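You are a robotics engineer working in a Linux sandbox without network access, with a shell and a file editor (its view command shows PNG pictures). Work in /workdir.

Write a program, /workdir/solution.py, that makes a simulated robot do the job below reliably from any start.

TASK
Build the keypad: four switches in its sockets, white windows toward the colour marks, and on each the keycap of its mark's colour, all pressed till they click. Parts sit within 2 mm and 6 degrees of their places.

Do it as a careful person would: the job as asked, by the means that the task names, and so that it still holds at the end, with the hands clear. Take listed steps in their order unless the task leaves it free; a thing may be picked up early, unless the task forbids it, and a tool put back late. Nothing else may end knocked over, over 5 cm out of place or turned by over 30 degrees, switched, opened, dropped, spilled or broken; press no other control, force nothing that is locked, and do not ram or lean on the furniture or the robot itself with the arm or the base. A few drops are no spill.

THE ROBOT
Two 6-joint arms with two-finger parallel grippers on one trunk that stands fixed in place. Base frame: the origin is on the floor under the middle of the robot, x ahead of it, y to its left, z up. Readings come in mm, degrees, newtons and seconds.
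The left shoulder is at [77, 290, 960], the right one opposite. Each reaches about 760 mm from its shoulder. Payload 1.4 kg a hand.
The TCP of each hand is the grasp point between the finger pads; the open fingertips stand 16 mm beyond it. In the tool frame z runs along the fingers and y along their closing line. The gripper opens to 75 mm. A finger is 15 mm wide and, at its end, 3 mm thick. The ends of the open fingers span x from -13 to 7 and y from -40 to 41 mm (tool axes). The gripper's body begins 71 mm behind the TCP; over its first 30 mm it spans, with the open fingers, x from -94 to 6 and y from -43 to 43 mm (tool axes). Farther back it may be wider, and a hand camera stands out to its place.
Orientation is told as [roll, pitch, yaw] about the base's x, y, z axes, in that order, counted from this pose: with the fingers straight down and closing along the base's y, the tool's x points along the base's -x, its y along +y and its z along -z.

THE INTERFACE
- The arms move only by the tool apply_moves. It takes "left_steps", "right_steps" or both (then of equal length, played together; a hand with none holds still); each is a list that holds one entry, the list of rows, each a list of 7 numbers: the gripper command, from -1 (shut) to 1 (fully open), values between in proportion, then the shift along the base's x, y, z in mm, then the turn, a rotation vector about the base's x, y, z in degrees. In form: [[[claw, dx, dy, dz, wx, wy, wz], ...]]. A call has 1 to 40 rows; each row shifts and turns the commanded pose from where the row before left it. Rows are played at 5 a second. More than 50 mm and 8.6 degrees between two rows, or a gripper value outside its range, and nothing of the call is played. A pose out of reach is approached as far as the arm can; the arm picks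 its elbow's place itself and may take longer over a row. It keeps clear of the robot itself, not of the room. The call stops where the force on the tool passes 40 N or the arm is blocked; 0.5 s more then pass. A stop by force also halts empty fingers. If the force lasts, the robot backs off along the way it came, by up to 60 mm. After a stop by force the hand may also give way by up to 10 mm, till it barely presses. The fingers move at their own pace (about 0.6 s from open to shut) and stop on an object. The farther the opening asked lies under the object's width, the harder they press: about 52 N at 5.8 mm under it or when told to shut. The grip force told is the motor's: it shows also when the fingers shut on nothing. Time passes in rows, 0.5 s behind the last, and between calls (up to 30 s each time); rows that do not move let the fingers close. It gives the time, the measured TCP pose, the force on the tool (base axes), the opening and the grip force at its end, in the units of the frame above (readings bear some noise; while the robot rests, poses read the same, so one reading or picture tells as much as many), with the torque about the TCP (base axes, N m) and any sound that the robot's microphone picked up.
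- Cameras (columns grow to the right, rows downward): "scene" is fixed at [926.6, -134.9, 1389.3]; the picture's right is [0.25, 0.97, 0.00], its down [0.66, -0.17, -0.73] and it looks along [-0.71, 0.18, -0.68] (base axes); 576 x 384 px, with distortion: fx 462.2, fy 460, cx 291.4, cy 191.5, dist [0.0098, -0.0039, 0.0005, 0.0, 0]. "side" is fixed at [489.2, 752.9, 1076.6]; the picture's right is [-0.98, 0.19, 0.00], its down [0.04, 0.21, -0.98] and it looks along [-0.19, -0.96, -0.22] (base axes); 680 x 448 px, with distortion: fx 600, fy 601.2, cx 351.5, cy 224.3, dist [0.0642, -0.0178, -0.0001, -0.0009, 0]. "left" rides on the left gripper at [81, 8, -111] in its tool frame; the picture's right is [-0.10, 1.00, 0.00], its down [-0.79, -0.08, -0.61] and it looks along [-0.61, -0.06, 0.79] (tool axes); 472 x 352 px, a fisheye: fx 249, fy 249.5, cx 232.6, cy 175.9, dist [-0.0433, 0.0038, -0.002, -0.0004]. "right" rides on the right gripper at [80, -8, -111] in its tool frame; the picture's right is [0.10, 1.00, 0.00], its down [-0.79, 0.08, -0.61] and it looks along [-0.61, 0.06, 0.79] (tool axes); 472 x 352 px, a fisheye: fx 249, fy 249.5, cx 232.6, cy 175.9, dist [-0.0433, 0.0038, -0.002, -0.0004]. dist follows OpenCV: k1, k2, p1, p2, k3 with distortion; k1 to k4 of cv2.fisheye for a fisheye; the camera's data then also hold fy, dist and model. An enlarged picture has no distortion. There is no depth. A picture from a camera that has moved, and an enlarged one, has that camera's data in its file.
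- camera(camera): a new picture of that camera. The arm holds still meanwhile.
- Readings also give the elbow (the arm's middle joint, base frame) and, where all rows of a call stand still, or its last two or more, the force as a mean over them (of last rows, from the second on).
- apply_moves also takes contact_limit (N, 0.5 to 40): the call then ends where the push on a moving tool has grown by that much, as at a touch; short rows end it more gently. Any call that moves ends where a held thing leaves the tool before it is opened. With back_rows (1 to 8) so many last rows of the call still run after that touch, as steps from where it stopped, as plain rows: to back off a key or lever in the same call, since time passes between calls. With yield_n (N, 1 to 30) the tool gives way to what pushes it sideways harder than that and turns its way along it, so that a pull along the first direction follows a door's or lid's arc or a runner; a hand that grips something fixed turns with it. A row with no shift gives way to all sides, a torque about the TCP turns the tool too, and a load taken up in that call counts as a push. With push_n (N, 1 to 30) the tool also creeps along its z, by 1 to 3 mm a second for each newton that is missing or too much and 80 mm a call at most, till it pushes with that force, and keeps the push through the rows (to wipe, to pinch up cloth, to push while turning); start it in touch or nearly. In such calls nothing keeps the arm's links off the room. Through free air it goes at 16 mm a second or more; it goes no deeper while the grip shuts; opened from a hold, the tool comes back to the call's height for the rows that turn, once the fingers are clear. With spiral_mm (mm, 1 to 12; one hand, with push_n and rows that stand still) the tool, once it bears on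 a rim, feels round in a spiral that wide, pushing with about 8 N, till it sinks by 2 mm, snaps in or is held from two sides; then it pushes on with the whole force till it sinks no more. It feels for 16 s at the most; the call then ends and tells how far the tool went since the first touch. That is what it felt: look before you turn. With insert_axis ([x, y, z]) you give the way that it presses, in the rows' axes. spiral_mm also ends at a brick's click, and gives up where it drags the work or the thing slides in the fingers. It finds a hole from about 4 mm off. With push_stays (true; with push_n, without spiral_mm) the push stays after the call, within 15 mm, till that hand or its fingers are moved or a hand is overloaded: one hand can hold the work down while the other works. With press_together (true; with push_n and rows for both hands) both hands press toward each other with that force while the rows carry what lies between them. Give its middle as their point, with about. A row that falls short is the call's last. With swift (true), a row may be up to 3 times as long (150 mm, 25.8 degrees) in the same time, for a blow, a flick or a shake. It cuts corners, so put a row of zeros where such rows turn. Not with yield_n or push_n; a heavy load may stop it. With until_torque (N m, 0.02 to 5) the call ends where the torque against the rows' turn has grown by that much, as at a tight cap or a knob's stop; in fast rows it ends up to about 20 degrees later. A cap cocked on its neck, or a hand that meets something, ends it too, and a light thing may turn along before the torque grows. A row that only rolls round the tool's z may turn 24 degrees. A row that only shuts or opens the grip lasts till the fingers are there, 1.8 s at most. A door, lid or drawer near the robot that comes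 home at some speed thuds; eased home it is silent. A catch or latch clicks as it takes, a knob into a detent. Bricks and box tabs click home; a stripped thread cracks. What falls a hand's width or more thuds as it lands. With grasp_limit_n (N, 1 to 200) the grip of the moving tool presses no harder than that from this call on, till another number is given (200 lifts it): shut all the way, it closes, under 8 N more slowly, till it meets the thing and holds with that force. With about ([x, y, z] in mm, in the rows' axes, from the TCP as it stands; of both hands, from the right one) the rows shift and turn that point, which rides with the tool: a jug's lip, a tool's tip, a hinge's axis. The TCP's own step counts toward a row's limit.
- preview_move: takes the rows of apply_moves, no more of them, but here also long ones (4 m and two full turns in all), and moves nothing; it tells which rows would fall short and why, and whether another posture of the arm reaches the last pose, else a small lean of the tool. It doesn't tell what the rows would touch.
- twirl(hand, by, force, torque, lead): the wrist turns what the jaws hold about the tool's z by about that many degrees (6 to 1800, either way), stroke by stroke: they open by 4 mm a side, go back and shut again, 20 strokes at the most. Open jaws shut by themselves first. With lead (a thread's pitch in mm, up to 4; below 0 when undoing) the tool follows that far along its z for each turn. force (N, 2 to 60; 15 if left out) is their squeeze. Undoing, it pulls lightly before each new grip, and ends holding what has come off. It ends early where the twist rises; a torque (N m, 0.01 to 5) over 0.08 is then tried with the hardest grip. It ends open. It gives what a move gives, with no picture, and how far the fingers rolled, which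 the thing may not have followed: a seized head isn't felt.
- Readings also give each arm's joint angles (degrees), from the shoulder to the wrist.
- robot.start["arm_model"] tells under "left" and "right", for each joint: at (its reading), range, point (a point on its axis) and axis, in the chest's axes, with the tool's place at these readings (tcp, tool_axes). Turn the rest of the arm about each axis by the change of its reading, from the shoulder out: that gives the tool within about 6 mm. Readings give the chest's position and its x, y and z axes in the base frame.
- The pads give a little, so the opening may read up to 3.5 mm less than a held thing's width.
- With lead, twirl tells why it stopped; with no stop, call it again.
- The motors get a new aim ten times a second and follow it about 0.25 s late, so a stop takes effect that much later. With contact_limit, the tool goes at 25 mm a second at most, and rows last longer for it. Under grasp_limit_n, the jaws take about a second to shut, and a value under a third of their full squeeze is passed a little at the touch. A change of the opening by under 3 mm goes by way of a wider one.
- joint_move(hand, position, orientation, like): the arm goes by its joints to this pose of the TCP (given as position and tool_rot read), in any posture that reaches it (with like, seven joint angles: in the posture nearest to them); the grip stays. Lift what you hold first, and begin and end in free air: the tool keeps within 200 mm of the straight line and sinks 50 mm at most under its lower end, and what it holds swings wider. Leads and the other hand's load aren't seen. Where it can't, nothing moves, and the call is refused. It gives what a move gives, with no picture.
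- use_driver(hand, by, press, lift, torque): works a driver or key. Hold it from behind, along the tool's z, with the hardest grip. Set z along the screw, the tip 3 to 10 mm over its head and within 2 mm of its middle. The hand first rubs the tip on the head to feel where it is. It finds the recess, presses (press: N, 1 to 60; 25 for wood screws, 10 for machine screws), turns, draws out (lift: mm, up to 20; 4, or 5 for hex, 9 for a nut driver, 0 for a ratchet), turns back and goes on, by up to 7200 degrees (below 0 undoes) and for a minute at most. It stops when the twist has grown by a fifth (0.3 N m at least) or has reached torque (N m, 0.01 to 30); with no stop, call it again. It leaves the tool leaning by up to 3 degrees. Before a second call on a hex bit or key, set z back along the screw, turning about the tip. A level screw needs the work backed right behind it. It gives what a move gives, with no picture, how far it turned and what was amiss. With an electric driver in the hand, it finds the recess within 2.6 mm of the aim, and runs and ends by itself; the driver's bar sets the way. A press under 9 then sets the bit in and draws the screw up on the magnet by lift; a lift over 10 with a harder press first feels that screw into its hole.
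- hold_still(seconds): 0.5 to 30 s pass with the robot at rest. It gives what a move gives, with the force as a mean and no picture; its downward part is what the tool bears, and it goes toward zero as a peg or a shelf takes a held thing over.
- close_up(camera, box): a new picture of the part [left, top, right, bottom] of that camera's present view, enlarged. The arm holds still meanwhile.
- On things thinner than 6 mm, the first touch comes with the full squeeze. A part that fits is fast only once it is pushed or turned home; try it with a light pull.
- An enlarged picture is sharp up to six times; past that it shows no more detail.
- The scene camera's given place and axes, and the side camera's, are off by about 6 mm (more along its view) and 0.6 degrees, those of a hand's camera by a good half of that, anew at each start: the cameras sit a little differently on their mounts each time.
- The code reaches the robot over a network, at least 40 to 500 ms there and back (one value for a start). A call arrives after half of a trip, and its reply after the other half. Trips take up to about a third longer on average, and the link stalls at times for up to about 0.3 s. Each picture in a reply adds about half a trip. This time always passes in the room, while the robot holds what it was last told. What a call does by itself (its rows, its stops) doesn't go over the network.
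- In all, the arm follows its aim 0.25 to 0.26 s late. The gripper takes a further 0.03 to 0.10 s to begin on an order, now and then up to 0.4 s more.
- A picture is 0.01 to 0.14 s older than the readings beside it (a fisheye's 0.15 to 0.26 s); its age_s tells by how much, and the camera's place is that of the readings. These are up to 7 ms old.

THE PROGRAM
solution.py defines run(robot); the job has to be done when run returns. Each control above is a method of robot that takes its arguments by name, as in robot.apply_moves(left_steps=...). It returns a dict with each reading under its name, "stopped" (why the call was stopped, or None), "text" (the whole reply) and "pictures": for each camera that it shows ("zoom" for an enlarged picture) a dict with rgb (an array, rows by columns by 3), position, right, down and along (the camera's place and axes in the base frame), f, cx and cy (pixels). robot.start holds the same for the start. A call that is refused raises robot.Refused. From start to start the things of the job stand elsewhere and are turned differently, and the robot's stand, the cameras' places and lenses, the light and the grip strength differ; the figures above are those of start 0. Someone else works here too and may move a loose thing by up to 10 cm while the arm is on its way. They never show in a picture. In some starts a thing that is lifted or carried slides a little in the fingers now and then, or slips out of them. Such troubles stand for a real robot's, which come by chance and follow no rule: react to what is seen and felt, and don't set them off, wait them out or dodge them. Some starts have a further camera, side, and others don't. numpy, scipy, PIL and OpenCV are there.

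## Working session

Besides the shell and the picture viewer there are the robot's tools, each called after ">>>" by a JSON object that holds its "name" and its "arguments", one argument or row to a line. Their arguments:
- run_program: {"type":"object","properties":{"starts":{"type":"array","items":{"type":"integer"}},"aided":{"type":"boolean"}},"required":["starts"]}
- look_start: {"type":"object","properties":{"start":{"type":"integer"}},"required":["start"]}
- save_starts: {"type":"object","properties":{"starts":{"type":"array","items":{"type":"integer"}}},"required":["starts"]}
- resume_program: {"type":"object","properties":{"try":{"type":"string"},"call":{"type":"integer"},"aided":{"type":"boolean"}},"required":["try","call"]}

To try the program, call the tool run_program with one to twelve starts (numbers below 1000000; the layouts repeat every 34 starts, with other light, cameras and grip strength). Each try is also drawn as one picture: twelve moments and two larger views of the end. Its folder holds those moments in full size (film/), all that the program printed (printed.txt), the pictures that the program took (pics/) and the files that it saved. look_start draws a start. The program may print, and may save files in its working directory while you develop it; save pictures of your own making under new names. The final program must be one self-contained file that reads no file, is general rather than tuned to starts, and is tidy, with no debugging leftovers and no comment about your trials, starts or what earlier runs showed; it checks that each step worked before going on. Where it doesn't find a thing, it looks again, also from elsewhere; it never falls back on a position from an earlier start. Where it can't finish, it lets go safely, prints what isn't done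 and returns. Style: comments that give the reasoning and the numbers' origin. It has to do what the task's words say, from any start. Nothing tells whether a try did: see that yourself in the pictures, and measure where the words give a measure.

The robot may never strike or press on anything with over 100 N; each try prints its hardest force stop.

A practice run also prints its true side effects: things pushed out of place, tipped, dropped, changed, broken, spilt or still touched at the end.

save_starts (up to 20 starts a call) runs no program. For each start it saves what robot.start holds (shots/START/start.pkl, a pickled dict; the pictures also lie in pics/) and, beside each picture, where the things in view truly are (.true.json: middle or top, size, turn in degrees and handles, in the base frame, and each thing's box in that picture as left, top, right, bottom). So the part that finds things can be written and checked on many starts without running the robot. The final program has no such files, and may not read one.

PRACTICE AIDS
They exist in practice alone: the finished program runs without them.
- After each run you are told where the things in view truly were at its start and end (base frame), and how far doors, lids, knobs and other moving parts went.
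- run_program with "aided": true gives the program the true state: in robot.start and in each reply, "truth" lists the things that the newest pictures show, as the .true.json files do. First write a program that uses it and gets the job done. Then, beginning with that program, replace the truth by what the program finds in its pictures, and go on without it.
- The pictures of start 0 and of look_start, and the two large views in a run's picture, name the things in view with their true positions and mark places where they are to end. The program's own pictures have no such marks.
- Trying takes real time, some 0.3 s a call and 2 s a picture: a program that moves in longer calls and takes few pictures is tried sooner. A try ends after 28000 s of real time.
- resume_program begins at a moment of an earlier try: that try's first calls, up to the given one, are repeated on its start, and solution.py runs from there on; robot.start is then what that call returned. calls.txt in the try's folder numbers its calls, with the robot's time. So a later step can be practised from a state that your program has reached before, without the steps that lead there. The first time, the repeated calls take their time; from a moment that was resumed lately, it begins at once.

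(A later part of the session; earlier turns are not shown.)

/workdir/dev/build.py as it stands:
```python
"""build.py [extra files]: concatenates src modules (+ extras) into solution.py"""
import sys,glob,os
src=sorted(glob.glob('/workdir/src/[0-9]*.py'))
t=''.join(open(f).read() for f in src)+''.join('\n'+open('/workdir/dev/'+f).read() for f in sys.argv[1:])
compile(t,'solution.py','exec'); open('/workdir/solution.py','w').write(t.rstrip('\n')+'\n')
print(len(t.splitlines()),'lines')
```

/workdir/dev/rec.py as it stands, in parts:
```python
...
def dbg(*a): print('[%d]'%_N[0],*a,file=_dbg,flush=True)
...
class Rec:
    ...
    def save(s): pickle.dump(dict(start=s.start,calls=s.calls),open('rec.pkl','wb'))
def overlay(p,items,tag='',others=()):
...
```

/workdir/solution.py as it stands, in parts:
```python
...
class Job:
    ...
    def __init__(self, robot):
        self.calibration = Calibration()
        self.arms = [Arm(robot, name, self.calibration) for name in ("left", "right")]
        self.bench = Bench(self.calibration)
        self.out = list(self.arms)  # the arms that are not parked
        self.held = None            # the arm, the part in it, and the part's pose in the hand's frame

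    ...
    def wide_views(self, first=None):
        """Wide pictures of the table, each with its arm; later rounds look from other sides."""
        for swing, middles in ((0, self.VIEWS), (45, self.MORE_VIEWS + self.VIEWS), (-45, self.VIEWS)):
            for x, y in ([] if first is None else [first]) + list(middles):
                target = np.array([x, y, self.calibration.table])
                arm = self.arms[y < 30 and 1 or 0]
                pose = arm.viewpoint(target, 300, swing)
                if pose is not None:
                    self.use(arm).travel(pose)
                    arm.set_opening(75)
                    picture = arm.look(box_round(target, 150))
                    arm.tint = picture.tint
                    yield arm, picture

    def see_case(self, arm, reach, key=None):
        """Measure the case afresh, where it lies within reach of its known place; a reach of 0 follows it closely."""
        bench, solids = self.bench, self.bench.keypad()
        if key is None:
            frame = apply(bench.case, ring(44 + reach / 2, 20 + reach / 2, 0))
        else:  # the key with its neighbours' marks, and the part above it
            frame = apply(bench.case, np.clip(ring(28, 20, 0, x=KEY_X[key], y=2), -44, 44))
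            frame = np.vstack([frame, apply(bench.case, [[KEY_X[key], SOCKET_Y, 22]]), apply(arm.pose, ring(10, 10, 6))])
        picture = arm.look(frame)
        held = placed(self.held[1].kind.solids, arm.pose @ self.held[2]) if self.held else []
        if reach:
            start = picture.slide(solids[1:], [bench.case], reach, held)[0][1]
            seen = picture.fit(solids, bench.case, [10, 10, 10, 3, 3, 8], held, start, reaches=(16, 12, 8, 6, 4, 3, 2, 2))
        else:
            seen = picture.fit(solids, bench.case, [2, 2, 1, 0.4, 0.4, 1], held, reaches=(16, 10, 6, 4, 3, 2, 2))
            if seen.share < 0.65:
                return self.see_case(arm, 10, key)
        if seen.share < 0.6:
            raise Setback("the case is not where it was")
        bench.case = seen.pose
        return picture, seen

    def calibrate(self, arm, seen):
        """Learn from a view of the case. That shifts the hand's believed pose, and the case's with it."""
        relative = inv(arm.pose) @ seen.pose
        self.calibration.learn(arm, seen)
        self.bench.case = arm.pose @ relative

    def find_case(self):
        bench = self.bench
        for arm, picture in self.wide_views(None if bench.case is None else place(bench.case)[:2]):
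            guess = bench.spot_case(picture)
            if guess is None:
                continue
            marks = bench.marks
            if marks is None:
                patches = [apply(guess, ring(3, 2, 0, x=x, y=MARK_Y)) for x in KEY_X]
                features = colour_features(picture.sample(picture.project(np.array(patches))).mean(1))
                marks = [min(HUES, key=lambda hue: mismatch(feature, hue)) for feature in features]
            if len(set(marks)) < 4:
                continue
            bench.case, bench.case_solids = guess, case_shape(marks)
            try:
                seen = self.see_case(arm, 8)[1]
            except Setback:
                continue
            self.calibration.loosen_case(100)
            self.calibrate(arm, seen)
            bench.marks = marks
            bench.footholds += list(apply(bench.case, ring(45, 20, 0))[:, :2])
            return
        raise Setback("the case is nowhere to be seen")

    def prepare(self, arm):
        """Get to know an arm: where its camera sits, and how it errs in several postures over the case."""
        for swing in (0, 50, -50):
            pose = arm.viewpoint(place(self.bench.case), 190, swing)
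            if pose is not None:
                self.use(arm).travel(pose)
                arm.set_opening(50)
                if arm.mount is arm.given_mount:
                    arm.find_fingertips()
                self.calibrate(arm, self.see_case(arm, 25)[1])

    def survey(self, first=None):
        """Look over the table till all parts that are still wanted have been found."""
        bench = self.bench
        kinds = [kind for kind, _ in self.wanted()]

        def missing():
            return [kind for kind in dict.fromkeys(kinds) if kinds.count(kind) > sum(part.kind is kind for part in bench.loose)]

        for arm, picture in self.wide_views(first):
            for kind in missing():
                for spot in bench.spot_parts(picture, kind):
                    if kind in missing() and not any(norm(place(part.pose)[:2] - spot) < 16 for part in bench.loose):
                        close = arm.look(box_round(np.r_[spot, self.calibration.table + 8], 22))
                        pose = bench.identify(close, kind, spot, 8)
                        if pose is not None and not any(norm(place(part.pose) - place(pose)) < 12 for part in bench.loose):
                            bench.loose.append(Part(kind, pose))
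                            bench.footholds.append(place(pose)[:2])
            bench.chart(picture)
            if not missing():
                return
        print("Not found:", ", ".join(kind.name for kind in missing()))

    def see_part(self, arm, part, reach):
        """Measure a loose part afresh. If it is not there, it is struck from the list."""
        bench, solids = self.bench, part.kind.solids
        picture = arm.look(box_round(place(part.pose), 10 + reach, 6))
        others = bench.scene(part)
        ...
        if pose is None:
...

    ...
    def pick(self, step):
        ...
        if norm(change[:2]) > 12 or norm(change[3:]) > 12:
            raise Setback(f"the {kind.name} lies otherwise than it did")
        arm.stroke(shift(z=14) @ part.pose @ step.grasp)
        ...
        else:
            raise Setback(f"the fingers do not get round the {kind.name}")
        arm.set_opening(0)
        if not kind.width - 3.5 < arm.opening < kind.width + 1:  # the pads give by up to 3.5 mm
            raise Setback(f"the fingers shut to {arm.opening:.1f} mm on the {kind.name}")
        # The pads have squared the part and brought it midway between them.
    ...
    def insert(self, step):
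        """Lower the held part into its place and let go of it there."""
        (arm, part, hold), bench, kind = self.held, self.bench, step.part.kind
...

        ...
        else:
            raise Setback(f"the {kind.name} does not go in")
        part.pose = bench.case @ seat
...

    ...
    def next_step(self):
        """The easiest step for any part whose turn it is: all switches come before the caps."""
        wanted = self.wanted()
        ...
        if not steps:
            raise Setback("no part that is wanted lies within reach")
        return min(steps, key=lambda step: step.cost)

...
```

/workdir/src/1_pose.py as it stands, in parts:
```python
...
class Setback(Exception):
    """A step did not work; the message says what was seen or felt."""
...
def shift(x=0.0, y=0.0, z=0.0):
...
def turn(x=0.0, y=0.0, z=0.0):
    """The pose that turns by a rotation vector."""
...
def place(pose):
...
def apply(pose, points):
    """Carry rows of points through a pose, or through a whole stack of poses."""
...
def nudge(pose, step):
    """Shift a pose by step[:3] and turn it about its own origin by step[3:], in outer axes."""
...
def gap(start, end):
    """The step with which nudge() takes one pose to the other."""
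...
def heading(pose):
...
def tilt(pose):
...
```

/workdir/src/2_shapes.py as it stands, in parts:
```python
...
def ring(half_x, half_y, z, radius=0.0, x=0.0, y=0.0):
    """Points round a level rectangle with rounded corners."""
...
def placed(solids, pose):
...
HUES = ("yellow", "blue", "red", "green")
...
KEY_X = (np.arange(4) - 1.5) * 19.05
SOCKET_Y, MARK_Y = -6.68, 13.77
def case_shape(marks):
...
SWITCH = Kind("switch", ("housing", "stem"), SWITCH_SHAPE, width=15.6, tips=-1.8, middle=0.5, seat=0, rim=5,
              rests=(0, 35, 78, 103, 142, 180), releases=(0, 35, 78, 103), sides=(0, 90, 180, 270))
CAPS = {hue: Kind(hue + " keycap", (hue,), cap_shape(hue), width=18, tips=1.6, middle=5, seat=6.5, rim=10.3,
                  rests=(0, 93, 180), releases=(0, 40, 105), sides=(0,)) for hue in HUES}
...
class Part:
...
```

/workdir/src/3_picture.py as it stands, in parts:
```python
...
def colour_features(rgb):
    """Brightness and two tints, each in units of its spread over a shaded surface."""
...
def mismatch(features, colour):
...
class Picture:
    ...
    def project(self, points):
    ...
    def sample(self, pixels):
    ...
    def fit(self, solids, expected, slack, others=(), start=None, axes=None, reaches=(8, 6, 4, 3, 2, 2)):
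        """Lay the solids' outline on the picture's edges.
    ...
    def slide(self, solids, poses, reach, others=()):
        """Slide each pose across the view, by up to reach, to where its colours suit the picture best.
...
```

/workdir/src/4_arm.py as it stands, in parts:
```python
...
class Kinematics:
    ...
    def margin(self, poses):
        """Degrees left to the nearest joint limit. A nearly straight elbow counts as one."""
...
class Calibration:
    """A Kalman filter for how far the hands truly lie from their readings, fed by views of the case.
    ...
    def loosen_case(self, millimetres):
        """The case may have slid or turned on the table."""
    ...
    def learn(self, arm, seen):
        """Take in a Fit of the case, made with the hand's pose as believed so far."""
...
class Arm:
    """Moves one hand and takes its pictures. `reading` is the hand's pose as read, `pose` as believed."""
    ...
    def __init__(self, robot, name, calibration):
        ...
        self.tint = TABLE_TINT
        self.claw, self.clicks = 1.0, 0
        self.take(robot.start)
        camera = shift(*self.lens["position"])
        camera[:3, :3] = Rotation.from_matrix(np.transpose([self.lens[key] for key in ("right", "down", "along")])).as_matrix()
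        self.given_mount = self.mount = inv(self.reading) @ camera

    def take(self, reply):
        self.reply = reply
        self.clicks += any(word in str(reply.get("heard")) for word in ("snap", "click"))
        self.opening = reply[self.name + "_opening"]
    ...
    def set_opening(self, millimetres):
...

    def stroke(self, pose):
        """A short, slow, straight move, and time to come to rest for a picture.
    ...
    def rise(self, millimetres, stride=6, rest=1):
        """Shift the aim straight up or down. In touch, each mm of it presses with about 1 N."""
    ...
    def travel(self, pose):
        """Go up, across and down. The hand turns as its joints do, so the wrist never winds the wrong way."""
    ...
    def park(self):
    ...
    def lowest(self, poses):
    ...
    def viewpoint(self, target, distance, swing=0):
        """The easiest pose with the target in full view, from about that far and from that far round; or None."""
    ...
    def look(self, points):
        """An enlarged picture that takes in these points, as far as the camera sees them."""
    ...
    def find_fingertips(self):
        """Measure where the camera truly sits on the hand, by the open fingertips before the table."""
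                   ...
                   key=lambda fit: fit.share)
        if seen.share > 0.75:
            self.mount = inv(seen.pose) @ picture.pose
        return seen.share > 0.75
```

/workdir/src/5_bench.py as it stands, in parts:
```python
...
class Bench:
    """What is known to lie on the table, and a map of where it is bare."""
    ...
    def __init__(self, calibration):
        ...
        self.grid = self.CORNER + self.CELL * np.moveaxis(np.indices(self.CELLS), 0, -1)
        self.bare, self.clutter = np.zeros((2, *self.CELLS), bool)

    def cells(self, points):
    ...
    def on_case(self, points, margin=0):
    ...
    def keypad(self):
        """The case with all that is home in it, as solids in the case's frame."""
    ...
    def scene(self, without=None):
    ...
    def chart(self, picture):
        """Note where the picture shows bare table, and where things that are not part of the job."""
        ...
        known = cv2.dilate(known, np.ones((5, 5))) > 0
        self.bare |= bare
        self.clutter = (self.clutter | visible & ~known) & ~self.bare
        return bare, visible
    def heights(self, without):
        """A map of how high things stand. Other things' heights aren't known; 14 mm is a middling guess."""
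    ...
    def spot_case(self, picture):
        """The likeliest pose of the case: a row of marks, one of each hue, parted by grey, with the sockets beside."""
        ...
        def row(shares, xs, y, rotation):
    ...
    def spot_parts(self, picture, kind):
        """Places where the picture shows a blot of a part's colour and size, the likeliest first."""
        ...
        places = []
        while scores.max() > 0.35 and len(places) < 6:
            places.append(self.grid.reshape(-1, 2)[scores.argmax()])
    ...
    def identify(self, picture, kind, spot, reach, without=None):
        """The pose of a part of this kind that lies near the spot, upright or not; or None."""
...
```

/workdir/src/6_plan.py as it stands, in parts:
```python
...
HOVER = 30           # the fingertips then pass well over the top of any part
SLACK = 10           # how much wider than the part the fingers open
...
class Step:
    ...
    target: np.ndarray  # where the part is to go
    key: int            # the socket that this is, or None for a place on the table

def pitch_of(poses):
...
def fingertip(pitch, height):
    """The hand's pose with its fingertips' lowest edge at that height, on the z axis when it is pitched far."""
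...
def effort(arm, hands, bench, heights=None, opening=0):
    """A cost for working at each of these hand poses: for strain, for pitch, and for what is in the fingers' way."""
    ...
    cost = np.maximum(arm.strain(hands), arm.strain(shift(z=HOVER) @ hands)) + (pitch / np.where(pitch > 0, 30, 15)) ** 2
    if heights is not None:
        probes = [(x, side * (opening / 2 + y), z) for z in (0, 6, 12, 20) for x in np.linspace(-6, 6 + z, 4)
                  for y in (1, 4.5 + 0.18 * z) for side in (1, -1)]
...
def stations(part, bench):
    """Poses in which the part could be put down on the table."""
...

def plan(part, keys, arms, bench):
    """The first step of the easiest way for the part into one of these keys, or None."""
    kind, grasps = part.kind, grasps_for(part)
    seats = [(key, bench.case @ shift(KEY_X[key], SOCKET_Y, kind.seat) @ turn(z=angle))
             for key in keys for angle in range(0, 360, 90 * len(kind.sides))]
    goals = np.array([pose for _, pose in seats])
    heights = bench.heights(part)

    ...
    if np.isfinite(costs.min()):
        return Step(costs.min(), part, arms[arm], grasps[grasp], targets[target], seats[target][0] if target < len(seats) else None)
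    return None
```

```bash
cd /workdir && cat > src/7_job.py <<'E'

# -------------------------------------------------------------------------------------- job

def box_round(point, half, height=0):
    return point + np.array(list(product((-half, half), (-half, half), (-height, height))))


class Job:
    # Middles of wide views, each about 340 mm across, that together cover the arms' reach.
    VIEWS = ((430, 150), (280, 170), (590, 170), (430, -90), (280, -90), (590, -90))
    MORE_VIEWS = ((500, 320), (350, 330), (360, 40), (520, 20), (660, 40), (500, -220), (330, -220))
    SETBACKS = 24  # three for each part: past that, trying on is unlikely to help

    def __init__(self, robot):
        self.troubles = (Setback, robot.Refused)
        self.calibration = Calibration()
        self.left, self.right = self.arms = [Arm(robot, name, self.calibration) for name in ("left", "right")]
        self.bench = Bench(self.calibration)
        self.out = list(self.arms)  # the arms that are not parked
        self.case_lost = True
        self.lost_at = None    # where a part was last seen that has gone missing
        self.step = None       # the step under way
        self.hold = None       # its part's pose in the hand's frame, while it is held
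        self.standing = False  # whether that part has been let go in its place, but is not yet known to be home

    def use(self, arm):
        for other in self.out:
            if other is not arm:
                other.park()
        self.out = [arm]
        return arm

    def wanted(self):
        """The kinds of part still to be seated, each with its socket's place along the row."""
        done = [(part.kind, part.pose[0, 3]) for part in self.bench.seated]
        pairs = [(SWITCH, x) for x in KEY_X] + [(CAPS[hue], x) for hue, x in zip(self.bench.marks or HUES, KEY_X)]
        return [pair for pair in pairs if pair not in done]

    # ---- finding things

    def wide_views(self, first=None):
        """Wide pictures of the table, each with its arm; later rounds look from other sides."""
        self.bench.fresh[:] = False
        for swing, middles in ((0, self.VIEWS), (45, self.MORE_VIEWS + self.VIEWS), (-45, self.VIEWS)):
            for x, y in ([] if first is None else [first]) + list(middles):
                target = np.array([x, y, self.calibration.table])
                arm = self.left if y > 30 else self.right
                pose = arm.viewpoint(target, 300, swing)
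                if pose is not None:
                    self.use(arm).travel(pose)
                    arm.set_opening(75)
                    yield arm, arm.look(box_round(target, 150))

    def see_case(self, arm, reach, seat=None):
        """Measure the case afresh, where it lies within reach of its known place; a reach of 0 follows it closely."""
        bench, solids = self.bench, self.bench.keypad()
        if seat is None:
            frame = apply(bench.case, ring(44 + reach / 2, 20 + reach / 2, 0))
        else:  # the key with its neighbours' marks, and what is above it
            frame = np.vstack([np.clip(ring(28, 20, 0, x=seat[0, 3], y=2), -44, 44), [seat[0, 3], SOCKET_Y, 22]])
            frame = np.vstack([apply(bench.case, frame), apply(arm.pose, ring(10, 10, 6))])
        picture = arm.look(frame)
        others = [pair for part in bench.loose if bench.on_case(place(part.pose)) for pair in placed(part.kind.solids, part.pose)]
        if self.hold is not None:
            others += placed(self.step.part.kind.solids, arm.pose @ self.hold)
        if reach:
            start = picture.slide(solids[1:], [bench.case], reach, others)[0][1]
            seen = picture.fit(solids, bench.case, [10, 10, 10, 3, 3, 8], others, start, reaches=(16, 12, 8, 6, 4, 3, 2, 2))
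        else:
            seen = picture.fit(solids, bench.case, [2, 2, 1, 0.4, 0.4, 1], others, reaches=(16, 10, 6, 4, 3, 2, 2))
            if seen.share < 0.65:
                return self.see_case(arm, 10, seat)
        self.case_lost = seen.share < 0.6
        if self.case_lost:
            raise Setback("the case is not where it was")
        bench.case = seen.pose
        return picture, seen

    def calibrate(self, arm, seen):
        """Learn from a view of the case. That shifts the hand's believed pose, and the case's with it."""
        relative = inv(arm.pose) @ seen.pose
        self.calibration.learn(arm, seen)
        self.bench.case = arm.pose @ relative

    def find_case(self):
        bench = self.bench
        for arm, picture in self.wide_views(None if bench.marks is None else place(bench.case)[:2]):
            guess = bench.spot_case(picture)
            if guess is None:
                continue
            patches = np.array([apply(guess, ring(3, 2, 0, x=x, y=MARK_Y)) for x in KEY_X])
            features = colour_features(picture.sample(picture.project(patches)).mean(1))
            marks = [min(HUES, key=lambda hue: mismatch(feature, hue)) for feature in features]
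            if len(set(marks)) < 4 or marks != (bench.marks or marks):
                continue
            bench.case, bench.case_solids = guess, case_shape(marks)
            try:
                seen = self.see_case(arm, 8)[1]
            except Setback:
                continue
            self.calibration.loosen_case(100)
            self.calibrate(arm, seen)
            bench.marks = marks
            bench.footholds += list(apply(bench.case, ring(45, 20, 0))[:, :2])
            return
        raise Setback("the case is nowhere to be seen")

    def prepare(self, arm):
        """Get to know an arm: where its camera sits, and how it errs in several postures over the case."""
        for swing in (0, 50, -50):
            pose = arm.viewpoint(place(self.bench.case), 190, swing)
            if pose is not None:
                self.use(arm).travel(pose)
                arm.set_opening(50)
                arm.find_fingertips()
                picture, seen = self.see_case(arm, 25)
                arm.tint = picture.tint
                self.calibrate(arm, seen)
        if not arm.mount_share:
            raise Setback(f"the {arm.name} camera does not make out its fingertips")

    def survey(self):
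        """Look over the table till all parts that are still wanted have been found."""
        bench = self.bench
        kinds = [kind for kind, _ in self.wanted()]

        def missing():
            return [kind for kind in dict.fromkeys(kinds) if kinds.count(kind) > sum(part.kind is kind for part in bench.loose)]

        def new(spot):
            return all(norm(place(part.pose)[:2] - spot) > 12 for part in bench.loose)

        if not missing():
            return
        for arm, picture in self.wide_views(self.lost_at):
            for kind in missing():
                for spot in bench.spot_parts(picture, kind):
                    if kind in missing() and new(spot):
                        close = arm.look(box_round(np.r_[spot, self.calibration.table + 8], 22))
                        pose = bench.identify(close, kind, spot, 8)
                        if pose is not None and new(place(pose)[:2]):
                            bench.loose.append(Part(kind, pose))
                            bench.footholds.append(place(pose)[:2])
            bench.chart(picture)
            if not missing():
                return
        print("Not found:", ", ".join(kind.name for kind in missing()))

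    def see_part(self, arm, part, reach, turned=False):
        """Measure a loose part afresh. If it is not there, it is struck from the list."""
        bench, kind = self.bench, part.kind
        picture = arm.look(box_round(place(part.pose), 10 + reach, 6))
        others = bench.scene(part)
        lean = 0.6 if tilt(part.pose) < 5 else 3
        expected = part.pose if lean > 1 else shift(*place(part.pose)) @ turn(z=heading(part.pose))
        guesses = [expected @ turn(z=side) for side in (kind.sides if turned else (0,))]
        score, start = picture.slide(kind.solids, guesses, reach, others)[0]
        expected = shift(*place(expected) - place(start)) @ start
        seen = picture.fit(kind.solids, expected, [reach, reach, 1 + reach / 5, lean, lean, 4], others, start)
        pose = seen.pose if seen.share > 0.68 and score > 0.4 else bench.identify(picture, kind, place(part.pose)[:2], reach, part)
        if pose is None:
            bench.loose.remove(part)
            self.lost_at = place(part.pose)[:2]
            raise Setback(f"the {kind.name} is not where it was")
        part.pose = pose

    def see_held(self, picture, others=()):
        """Measure the held part's pose in the hand, and tell whether it was made out."""
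        arm, solids = self.step.arm, self.step.part.kind.solids
        expected = arm.pose @ self.hold
        # The fingers hide too much of it to tell its distance well, so that is kept unless it has slid.
        seen = picture.fit(solids, expected, [0.7, 0.7, 0.15, 1, 1, 1], others, axes=picture.pose)
        if seen.share < 0.55 or norm(place(seen.pose) - place(expected)) > 1.2:
            swings = [arm.pose @ turn(y=angle) @ self.hold for angle in (0, -10, 10, -20, 20, -35, 35)]
            fits = [picture.fit(solids, guess, [2, 2, 1.5, 5, 5, 5], others, axes=picture.pose)
                    for _, guess in picture.slide(solids, swings, 6, others)[:3]]
            seen = max(fits + [seen], key=lambda fit: fit.share)
        if seen.share > 0.45:
            self.hold = inv(arm.pose) @ seen.pose
        return seen.share > 0.45

    def see_seated(self, arm, kind, seat, others):
        """Where a part stands that should be in this seat, and the step from the seat to there; or None twice."""
        picture, _ = self.see_case(arm, 0, seat)
        home = self.bench.case @ seat
        seen = picture.fit(kind.solids, shift(z=0.5) @ home, [0.7, 0.7, 2, 2, 2, 3], others, reaches=(12, 8, 6, 4, 3, 2, 2))
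        return (seen.pose, gap(home, seen.pose)) if seen.share > 0.55 else (None, None)

    # ---- handling parts

    def pick(self):
        arm, part, kind, grasp = self.use(self.step.arm), self.step.part, self.step.part.kind, self.step.grasp
        planned = part.pose
        arm.travel(shift(z=HOVER) @ planned @ grasp)
        arm.set_opening(kind.width + SLACK)
        self.see_part(arm, part, 14, turned=True)
        change = gap(planned, part.pose)
        if norm(change[:2]) > 12 or norm(change[3:]) > 12:
            raise Setback(f"the {kind.name} lies otherwise than it did")
        arm.stroke(shift(z=14) @ part.pose @ grasp)
        self.see_part(arm, part, 4)
        miss = gap(arm.pose, part.pose @ grasp)
        for _ in range(4):
            arm.stroke(nudge(arm.pose, miss * [0.6, 0.6, 1, 0.6, 0.6, 0.6]))
            self.see_part(arm, part, 3)
            miss = gap(arm.pose, part.pose @ grasp)
            if norm(miss[:2]) < 1.8 and abs(miss[2]) < 1.2:
                break
            arm.rise(12)
            miss[2] = 0.6 * miss[2] - 12
        else:
            raise Setback(f"the fingers do not get round the {kind.name}")
        arm.set_opening(0)
        if not arm.holds(kind):
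            raise Setback(f"the fingers shut to {arm.opening:.1f} mm on the {kind.name}")
        # The pads have squared the part and brought it midway between them.
        hold = inv(arm.pose) @ part.pose
        hold[1, 3] = 0
        closing = hold[:3, abs(hold[1, :3]).argmax()]
        self.hold = nudge(hold, np.r_[0, 0, 0, np.degrees(np.cross(closing, [0, np.sign(closing[1]), 0]))])
        self.bench.loose.remove(part)
        arm.clicked = False
        arm.rise(HOVER, rest=2)
        self.see_held(arm.look(box_round(place(arm.pose @ self.hold), 13, 6)), self.bench.scene())

    def let_go(self, pose):
        """Leave the held part where it stands, at this pose, and lift the fingers clear of it."""
        arm, part = self.step.arm, self.step.part
        arm.set_opening(part.kind.width + SLACK - 3)
        part.pose, self.hold = pose, None
        self.bench.loose.append(part)
        arm.rise(HOVER, rest=2)

    def put_down(self, target):
        arm, part = self.step.arm, self.step.part
        arm.travel(shift(z=HOVER) @ target @ inv(self.hold))
        picture = arm.look(np.vstack([box_round(place(target), 28), box_round(place(arm.pose), 10)]))
        self.see_held(picture)
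        picture.fingers += placed(part.kind.solids, arm.pose @ self.hold)
        bare, visible = self.bench.chart(picture)
        near = norm(self.bench.grid - place(target)[:2], axis=-1) < 16
        if (near & visible & ~bare).sum() > 0.25 * near.sum():
            self.bench.bare[near], self.bench.clutter[near] = False, True
            raise Setback(f"something lies where the {part.kind.name} was to be put down")
        arm.stroke(shift(z=6) @ target @ inv(self.hold))
        # The table has taken the part when the hand no longer follows its aim; friction alone makes 2 mm of lag.
        height = place(arm.pose)[2]
        for sunk in range(2, 21, 2):
            arm.rise(-2)
            if sunk - (height - place(arm.pose)[2]) > 3.5:
                break
        self.let_go(shift(*place(arm.pose @ self.hold)[:2] - place(target)[:2]) @ target)
        self.see_part(arm, part, 14)

    def insert(self):
        """Lower the held part into its place and let go of it there."""
        arm, kind, seat, bench = self.step.arm, self.step.part.kind, self.step.seat, self.bench
        rim = kind.rim - kind.seat

        def measure(reach):
            picture, seen = self.see_case(arm, reach, seat)
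            if not self.see_held(picture, placed(bench.keypad(), bench.case)):
                raise Setback(f"the {kind.name} is not made out between the fingers")
            miss = gap(arm.pose @ self.hold, bench.case @ seat)
            if reach:
                self.calibrate(arm, seen)
            return miss

        def lower(miss, height, gain):
            hand = bench.case @ seat @ inv(self.hold)
            if arm.lowest(hand) < place(bench.case)[2] - 3.2 or arm.joints.margin(hand) < -1:
                raise Setback(f"the {kind.name} has shifted in the fingers too far to be seated")
            step = miss * [gain, gain, 1, 0.7, 0.7, 0.7] + [0, 0, height, 0, 0, 0]
            arm.stroke(nudge(arm.pose @ self.hold, step) @ inv(self.hold))

        arm.travel(bench.case @ shift(z=rim + 20) @ seat @ inv(self.hold))
        miss = measure(12)
        for _ in range(3):  # a large error is put right while still well above
            lower(miss, rim + 11, 1)
            miss = measure(0)
            if norm(miss[:2]) < 2 and norm(miss[3:]) < 2:
                break
            arm.rise(9)
            miss[2] -= 9
        # Each stroke's miss is part chance, so only a share of it is made up in the next.
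        lower(miss, rim + 3.5, 0.6)
        miss = measure(0)
        along = arm.pose[:3, 0] * [1, 1, 0]  # the camera judges distance least well, so later tries probe along it
        for probe in (0, 0, 0, 1, -1.5, 2, -2):
            lower(miss * [0.5, 0.5, 1, 1, 1, 1] + np.r_[probe * along, 0, 0, 0], -2, 1)
            if arm.clicked:
                break
            miss = measure(0)
            if -miss[2] < rim - 1.3 and norm(miss[:2]) < 2.5:
                break
            arm.rise(12 - miss[2])
            miss[2] -= 10
        else:
            raise Setback(f"the {kind.name} does not go in")
        self.standing = True
        self.let_go(bench.case @ seat)

    def press(self):
        """Press the part that stands in its place with the shut fingertips till it clicks, and see that it is home."""
        arm, part, kind, seat, bench = self.use(self.step.arm), self.step.part, self.step.part.kind, self.step.seat, self.bench
        hand = seat @ self.step.grasp
        finger = shift(*place(seat)) @ turn(z=heading(hand)) @ fingertip(max(0, pitch_of(hand)), kind.points[:, 2].max())
        self.calibration.loosen_case(2)
        if norm(place(arm.pose) - place(bench.case @ finger)) > 40:
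            arm.travel(bench.case @ shift(z=18) @ finger)
        for limit in (20, 28, 34, None):  # newtons; the arm stops by itself at 40
            arm.set_opening(kind.width + SLACK)
            part.pose = bench.case @ seat
            pose, error = self.see_seated(arm, kind, seat, bench.scene(part))
            in_place = pose is not None and norm(error[:2]) < 2 and norm(error[3:]) < 6
            # Unlatched, a part stands 1.3 mm high; so one that a firm press has left flush is home, heard or not.
            if arm.clicked and (in_place or limit != 20) or in_place and limit is None and error[2] < 0.6:
                bench.loose.remove(part)
                bench.seated.append(Part(kind, seat))
                self.standing = False
                return
            if not arm.clicked and (limit is None or not in_place or error[2] > kind.rim - kind.seat - 1):
                self.standing = False
                part.pose = part.pose if pose is None else pose
                self.see_part(arm, part, 14)
                raise Setback(f"the {kind.name} does not latch in its place")
            arm.set_opening(0)
            arm.stroke(bench.case @ shift(z=4) @ finger)
            idle, sunk = arm.force[2], 0
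            while not arm.clicked and arm.force[2] - idle < limit and sunk < 8 + 1.3 * limit:
                arm.rise(-3, stride=3)
                sunk += 3
            arm.rise(sunk + 14)

    def clear_hands(self):
        """After a setback: put down what is held, but never lift a part that has latched."""
        if self.hold is None:
            for arm in self.out:
                if 2 < arm.opening and arm.claw < -0.9:
                    arm.set_opening(arm.opening + SLACK)
            return
        arm, part = self.step.arm, self.step.part
        arm.set_opening(0)
        if not arm.holds(part.kind):
            self.hold, self.lost_at = None, place(arm.pose)[:2]
        elif arm.clicked and self.step.seat is not None:
            self.standing = True
            self.let_go(self.bench.case @ self.step.seat)
        else:
            self.put_down(resting_place(part, arm, self.hold, self.bench))

    # ---- the whole job

    def next_step(self):
        """The easiest step for any part whose turn it is: all switches come before the caps."""
        wanted = self.wanted()
        wanted = [pair for pair in wanted if pair[0] is SWITCH] or wanted
        steps = [plan(part, [x for kind, x in wanted if kind is part.kind], self.arms, self.bench)
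                 for part in self.bench.loose if any(kind is part.kind for kind, _ in wanted)]
        steps = [step for step in steps if step]
        if not steps:
            self.bench.loose.clear()  # so that they are looked for anew
            raise Setback("no part that is wanted lies within reach")
        return min(steps, key=lambda step: step.cost)

    def check(self):
        """A last look at the whole keypad: each cap is to be on its key, as low as its latch lets it."""
        arm, bench = self.out[0], self.bench
        pose = arm.viewpoint(place(bench.case), 170)
        if pose is not None:
            arm.travel(pose)
        arm.set_opening(75)
        self.see_case(arm, 12)
        for cap in [part for part in bench.seated if part.kind is not SWITCH]:
            rest = [pair for part in bench.seated if part is not cap for pair in placed(part.kind.solids, bench.case @ part.pose)]
            pose, error = self.see_seated(arm, cap.kind, cap.pose, rest + placed(bench.case_solids, bench.case))
            if pose is None or norm(error[:3]) > 2 or norm(error[3:]) > 6:
                print(f"The {cap.kind.name} clicked, but is not seen to sit right.")

    def build(self):
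        if self.case_lost:
            self.find_case()
        for arm in sorted(self.arms, key=lambda arm: arm not in self.out):
            if not arm.mount_share:
                self.prepare(arm)
        if self.standing:
            self.press()
        while self.wanted():
            self.survey()
            self.step = self.next_step()
            try:
                self.pick()
                if self.step.seat is None:
                    self.put_down(self.step.target)
                else:
                    self.insert()
                    self.press()
            except Setback:
                self.step.arm.mishaps.append(self.step.arm.pose)
                raise
        self.check()

    def attempt(self, *actions):
        try:
            for action in actions:
                action()
            return True
        except self.troubles as trouble:
            print("Setback:", trouble)
            return False

    def work(self):
        any(self.attempt(self.clear_hands, self.build) for _ in range(self.SETBACKS))
        any(self.attempt(self.clear_hands) for _ in range(4))
        for arm in self.out:
            self.attempt(arm.park)
        undone = [kind.name for kind, _ in self.wanted()]
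        print("Not seated: " + ", ".join(undone) if undone else "All four switches and keycaps are home.")


def run(robot):
    Job(robot).work()
E
python3 - <<'E'
def sub(f,*pairs):
    t=open('/workdir/src/'+f).read()
    for a,b in zip(pairs[::2],pairs[1::2]):
        assert t.count(a)==1,(f,a,t.count(a)); t=t.replace(a,b)
    open('/workdir/src/'+f,'w').write(t)
open('/workdir/dev/ed.py','w').write('''def sub(f,*pairs):
    f=f if '/' in f else '/workdir/src/'+f
    t=open(f).read()
    for a,b in zip(pairs[::2],pairs[1::2]):
        assert t.count(a)==1,(f,a,t.count(a)); t=t.replace(a,b)
    open(f,'w').write(t)
def between(f,a,b,new):
    f=f if '/' in f else '/workdir/src/'+f
    t=open(f).read(); i=t.index(a); j=t.index(b,i) if b else len(t); open(f,'w').write(t[:i]+new+t[j:])
''')
sub('4_arm.py',
"        self.claw, self.clicks = 1.0, 0\n","        self.claw, self.clicked = 1.0, False\n        self.mishaps = []      # poses at which something went wrong\n        self.mount_share = 0   # how well the fingertips were made out when the mount was measured\n",
"        self.clicks += any(","        self.clicked |= any(",
"    def stroke(self, pose):","""    def holds(self, kind):
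        return kind.width - 4 < self.opening < kind.width + 1  # the pads give by up to 3.5 mm

    def stroke(self, pose):""",
"""        if seen.share > 0.75:
            self.mount = inv(seen.pose) @ picture.pose
        return seen.share > 0.75
""","""        if seen.share > max(0.7, self.mount_share):
            self.mount, self.mount_share = inv(seen.pose) @ picture.pose, seen.share
""",
"self.given_mount = self.mount =","self.mount =")
sub('5_bench.py',
"        self.bare, self.clutter = np.zeros((2, *self.CELLS), bool)\n","        self.bare, self.clutter, self.fresh = np.zeros((3, *self.CELLS), bool)\n",
"        self.bare |= bare\n","""        # Things hide the table behind them, so one look round's views add up; but they replace older ones.
        self.bare = self.bare & (self.fresh | ~visible) | bare
        self.fresh |= visible
""",
"len(places) < 6","len(places) < 10")
sub('6_plan.py',
"    key: int            # the socket that this is, or None for a place on the table","    seat: np.ndarray    # the same in the case's frame, or None for a place on the table",
"    if heights is not None:\n","""    for mishap in arm.mishaps:  # what has failed before is rather tried another way
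        alike = (hands[:, :3, :3] * mishap[:3, :3]).sum((1, 2)) > 1 + 2 * np.cos(np.radians(12))
        cost += alike & (norm(place(hands)[:, :2] - place(mishap)[:2], axis=1) < 12)
    if heights is not None:
""",
"def plan(part, keys, arms, bench):",'''def resting_place(part, arm, hold, bench):
    """The easiest place to put down a part that is in the hand; failing that, where it was taken from."""
    places = stations(part, bench)
    costs = effort(arm, places @ inv(hold), bench, bench.heights(part), part.kind.width + SLACK) + tilt(places) / 10
    return places[costs.argmin()] if np.isfinite(costs).any() else part.pose


def plan(part, keys, arms, bench):''',
"""    seats = [(key, bench.case @ shift(KEY_X[key], SOCKET_Y, kind.seat) @ turn(z=angle))
             for key in keys for angle in range(0, 360, 90 * len(kind.sides))]
    goals = np.array([pose for _, pose in seats])
""","""    seats = np.array([shift(x, SOCKET_Y, kind.seat) @ turn(z=angle) for x in keys for angle in range(0, 360, 90 * len(kind.sides))])
    goals = bench.case @ seats
""",
"seats[target][0] if","seats[target] if")
E
cd dev; cat > trace.py <<'E'
def _wrap(cls,name,after=None,before=None):
    f=getattr(cls,name)
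    def g(self,*a,**k):
        if before: before(self,*a,**k)
        r=f(self,*a,**k)
        if after: after(r,self,*a,**k)
        return r
    setattr(cls,name,g)
def _v(x): return ' '.join('%.1f'%v for v in x)
def _p(M): return '(%.0f %.0f %.1f h%.0f t%.0f)'%(*place(M),heading(M),tilt(M))
_fits=[]; _J=[None]; _pics=[]
_wrap(Job,'__init__',lambda r,j,robot:_J.__setitem__(0,j))
def _fit(r,p,solids,expected,slack,others=(),*a,**k): _fits.append((p,solids,r,others)); del _fits[:-30]
_wrap(Picture,'fit',_fit)
def _lk(r,a,points):
    j=_J[0]; b=j.bench
    _pics.append(dict(n=_N[0],arm=a.name,pose=a.pose,mount=a.mount,opening=a.opening,tint=a.tint,hold=j.hold,case=b.case,table=j.calibration.table,
      part=j.step and (j.step.part.kind.name,j.step.part.pose),seat=j.step and j.step.seat,seated=[(p.kind.name,p.pose) for p in b.seated],loose=[(p.kind.name,p.pose) for p in b.loose]))
_wrap(Arm,'look',_lk)
def _best(tag,n=1,pose=None):
    F=[f for f in _fits if f[0] is _fits[-1][0]] if _fits else []
    if pose is not None: F=[f for f in F if np.allclose(f[2].pose,pose,atol=1e-4)] or F
    if not F: return -1
    p,so,r,oth=F[-1]
    overlay(p,[(so,r.pose)],tag,oth)
    return r.share
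_c=[None]; _m={}
_wrap(Arm,'find_fingertips',lambda r,a:dbg('fingertips',a.name,'%.2f'%max(f[2].share for f in _fits[-4:]),_v(gap(_m[a.name],a.mount))),lambda a:_m.setdefault(a.name,a.mount))
_wrap(Bench,'spot_case',lambda r,b,p:dbg('spot_case',r is not None and _p(r)))
def _idb(*a,**k): _fits.clear()
_wrap(Bench,'identify',lambda r,b,p,kind,spot,*a:dbg('identify',kind.name,_v(spot),r is not None and _p(r),'%.2f'%_best('id',pose=r)),_idb)
def _scb(j,arm,reach,key=None): _c[0]=j.bench.case
def _sc(r,j,arm,reach,key=None):
    s=_best('case')
    if reach or s<.75: dbg('case',arm.name,'%.2f'%s,_v(gap(_c[0],j.bench.case)))
_wrap(Job,'see_case',_sc,_scb)
def _spb(j,arm,part,reach,**k): _c[0]=part.pose
_wrap(Job,'see_part',lambda r,j,arm,part,reach,**k:dbg(' part','%.2f'%_best('part',pose=part.pose),_v(gap(_c[0],part.pose)),'| miss',_v(gap(arm.pose,part.pose@j.step.grasp)[:3])),_spb)
def _shb(j,p,o=()): _c[0]=j.hold
def _sh(r,j,p,o=()):
    s=j.step; r=s.arm.pose@j.hold; e=gap(s.target if s.seat is None else j.bench.case@s.seat,r); R=j.bench.case[:3,:3]
    dbg(' held','%.2f'%_best('held',pose=r),_v(gap(_c[0],j.hold)),'| at',_v(np.r_[e[:3]@R,e[3:]@R]) if norm(e[:2])<15 else '','F%.0f'%s.arm.force[2])
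_wrap(Job,'see_held',_sh,_shb)
def _ns(r,j):
    H=r.part.pose@r.grasp; H2=r.target@r.grasp
    dbg('STEP',r.part.kind.name,_p(r.part.pose),r.arm.name,'pitch %.0f>%.0f'%(pitch_of(H),pitch_of(H2)),'table' if r.seat is None else 'key%.0f'%(r.seat[0,3]/19.05+1.5),_p(r.target),'cost %.1f'%r.cost,'t%.0f'%r.arm.reply['clock'])
_wrap(Job,'next_step',_ns)
_wrap(Arm,'set_opening',lambda r,a,mm:mm==0 and a.opening>3 and dbg(' grip',a.opening))
def _ss(r,j,arm,kind,seat,others):
    R=j.bench.case[:3,:3]; e=r[1]; dbg(' seat',kind.name,'clicked' if arm.clicked else 'open','%.2f'%_best('seat'),e is not None and _v(np.r_[e[:3]@R,e[3:]@R]))
_wrap(Job,'see_seated',_ss)
def _prs(r,j): dbg('SEATED',j.step.part.kind.name,'Fmax %.0f'%_F[0]); _F[0]=0
_wrap(Job,'press',_prs)
_F=[0]
def _tk(r,a,reply): _F[0]=max(_F[0],a.force[2])
_wrap(Arm,'take',_tk)
def _sb(s,m): Exception.__init__(s,m); dbg('SETBACK',m,'%.2f'%_best('fail'))
Setback.__init__=_sb
_run=run
def run(robot):
    r=Rec(robot); t0=time.time()
    try: _run(r)
    except Exception: dbg(traceback.format_exc()); print('CRASH')
    finally:
        r.save(); pickle.dump(_pics,open('looks.pkl','wb')); dbg('END',[k.name for k,_ in _J[0].wanted()],'cpu %.0f real %.0f'%(time.process_time(),time.time()-t0))
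E
python3 build.py rec.py trace.py; ls ../runs/014_start9/pics | head -5
```

```text
1430 lines
000_left.json
000_left.png
000_right.json
000_right.png
000_scene.json
```

>>> {"name": "run_program", "arguments": {
  "starts": [9,1],
  "aided": true
}}

```text
start 9: the program ran to its end; ended at 660 s after 393 calls; force stops 0; side effects: none; picture: runs/015_start9/film.png
truly, at the start (base frame, mm): keypad case middle [516.0, 49.0, 759.0], turned -80.0 degrees; key switch middle [342.0, -21.0, 759.0], turned -36.0 degrees; key switch middle [394.0, -129.0, 759.0], turned 85.0 degrees; key switch middle [392.0, -72.0, 759.0], turned -38.0 degrees; key switch middle [395.0, -21.0, 759.0], turned -58.0 degrees; green keycap middle [349.0, -63.0, 755.0], turned 3.0 degrees; red keycap middle [347.0, 104.0, 755.0], turned 94.0 degrees; blue keycap middle [538.0, -72.0, 755.0], turned -117.0 degrees; yellow keycap middle [359.0, 61.0, 755.0], turned 27.0 degrees; switch holder middle [453.0, -55.0, 754.0], turned -90.0 degrees; red circuit board middle [615.0, 130.0, 753.0], turned -90.0 degrees; parts tray middle [612.0, -105.0, 758.0], turned -90.0 degrees; antistatic brush middle [598.0, 26.0, 758.0], turned -82.0 degrees; heat key middle [687.0, -84.0, 770.0], slid to -0.0 (shut 0.0, open 2.0)
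truly, at the end (base frame, mm): keypad case middle [516.0, 50.0, 759.0], turned -80.0 degrees; key switch middle [528.0, 23.0, 769.0], turned -80.0 degrees; key switch middle [525.0, 41.0, 769.0], turned -80.0 degrees; key switch middle [522.0, 60.0, 769.0], turned -81.0 degrees; key switch middle [518.0, 79.0, 769.0], turned -81.0 degrees; green keycap middle [518.0, 79.0, 779.0], turned 9.0 degrees; red keycap middle [522.0, 60.0, 779.0], turned 99.0 degrees; blue keycap middle [525.0, 41.0, 779.0], turned -170.0 degrees; yellow keycap middle [528.0, 23.0, 779.0], turned -80.0 degrees; switch holder middle [453.0, -55.0, 754.0], turned -90.0 degrees; pair of tweezers middle [632.0, 501.0, 755.0], turned -134.0 degrees; red circuit board middle [615.0, 130.0, 753.0], turned -90.0 degrees; tweezer leg middle [628.0, 488.0, 755.0], turned to -0.0 degrees (shut 0.0, open 4.0); parts tray middle [612.0, -105.0, 758.0], turned -90.0 degrees
truly, parts that move: heat key slides from 0 (shut) to 2 (open) mm: -0 at the start, -0 to -0 on the way, -0 at the end; tweezer leg turns from 0 (shut) to 4 (open) degrees: -0 at the start, -0 to -0 on the way, -0 at the end; top pedestal drawer slides from 0 (shut) to 455 (open) mm: 0 at the start, 0 to 0 on the way, 0 at the end
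Setback: the switch has shifted in the fingers too far to be seated
All four switches and keycaps are home.

start 1: the program ran to its end; ended at 851 s after 478 calls; force stops 0; side effects: none; picture: runs/015_start1/film.png
truly, at the start (base frame, mm): keypad case middle [316.0, 204.0, 759.0], turned -34.0 degrees; key switch middle [497.0, -15.0, 759.0], turned -30.0 degrees; key switch middle [354.0, 67.0, 759.0], turned -76.0 degrees; key switch middle [504.0, -55.0, 759.0], turned -47.0 degrees; key switch middle [557.0, 84.0, 759.0], turned 29.0 degrees; green keycap middle [596.0, 61.0, 755.0], turned 26.0 degrees; red keycap middle [464.0, 39.0, 755.0], turned -101.0 degrees; blue keycap middle [440.0, 206.0, 755.0], turned 118.0 degrees; yellow keycap middle [463.0, -34.0, 755.0], turned 68.0 degrees; red circuit board middle [484.0, 315.0, 753.0], turned -45.0 degrees; antistatic brush middle [546.0, 229.0, 758.0], turned -37.0 degrees; switch holder middle [501.0, 69.0, 754.0], turned -45.0 degrees; test key middle [538.0, 504.0, 768.0], slid to -0.0 (shut 0.0, open 2.0); parts tray middle [648.0, 147.0, 758.0], turned -45.0 degrees; tweezer leg middle [240.0, 578.0, 755.0], turned to -0.0 degrees (shut 0.0, open 4.0); pair of tweezers middle [234.0, 589.0, 755.0], turned -89.0 degrees
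truly, at the end (base frame, mm): keypad case middle [316.0, 204.0, 759.0], turned -35.0 degrees; key switch middle [344.0, 193.0, 769.0], turned -35.0 degrees; key switch middle [328.0, 204.0, 769.0], turned -35.0 degrees; key switch middle [312.0, 215.0, 769.0], turned -34.0 degrees; key switch middle [297.0, 226.0, 769.0], turned -35.0 degrees; green keycap middle [297.0, 226.0, 779.0], turned 56.0 degrees; red keycap middle [312.0, 215.0, 779.0], turned -125.0 degrees; blue keycap middle [328.0, 204.0, 779.0], turned 56.0 degrees; yellow keycap middle [344.0, 193.0, 779.0], turned 56.0 degrees; red circuit board middle [484.0, 315.0, 753.0], turned -45.0 degrees; tweezer leg middle [240.0, 578.0, 755.0], turned to -0.0 degrees (shut 0.0, open 4.0); pair of tweezers middle [234.0, 589.0, 755.0], turned -89.0 degrees; antistatic brush middle [546.0, 229.0, 758.0], turned -37.0 degrees; test key middle [538.0, 504.0, 768.0], slid to -0.0 (shut 0.0, open 2.0); inner frame middle [273.0, 636.0, 757.0], turned -78.0 degrees; battery tester middle [539.0, 539.0, 759.0], turned -45.0 degrees
truly, parts that move: test key slides from 0 (shut) to 2 (open) mm: -0 at the start, -0 to -0 on the way, -0 at the end; tweezer leg turns from 0 (shut) to 4 (open) degrees: -0 at the start, -0 to -0 on the way, -0 at the end; top pedestal drawer slides from 0 (shut) to 455 (open) mm: 0 at the start, 0 to 0 on the way, 0 at the end
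Setback: the switch has shifted in the fingers too far to be seated
Setback: the switch has shifted in the fingers too far to be seated
Setback: the switch has shifted in the fingers too far to be seated
Setback: the switch is not where it was
Setback: the left arm fell short of where it was sent
All four switches and keycaps are home.
```

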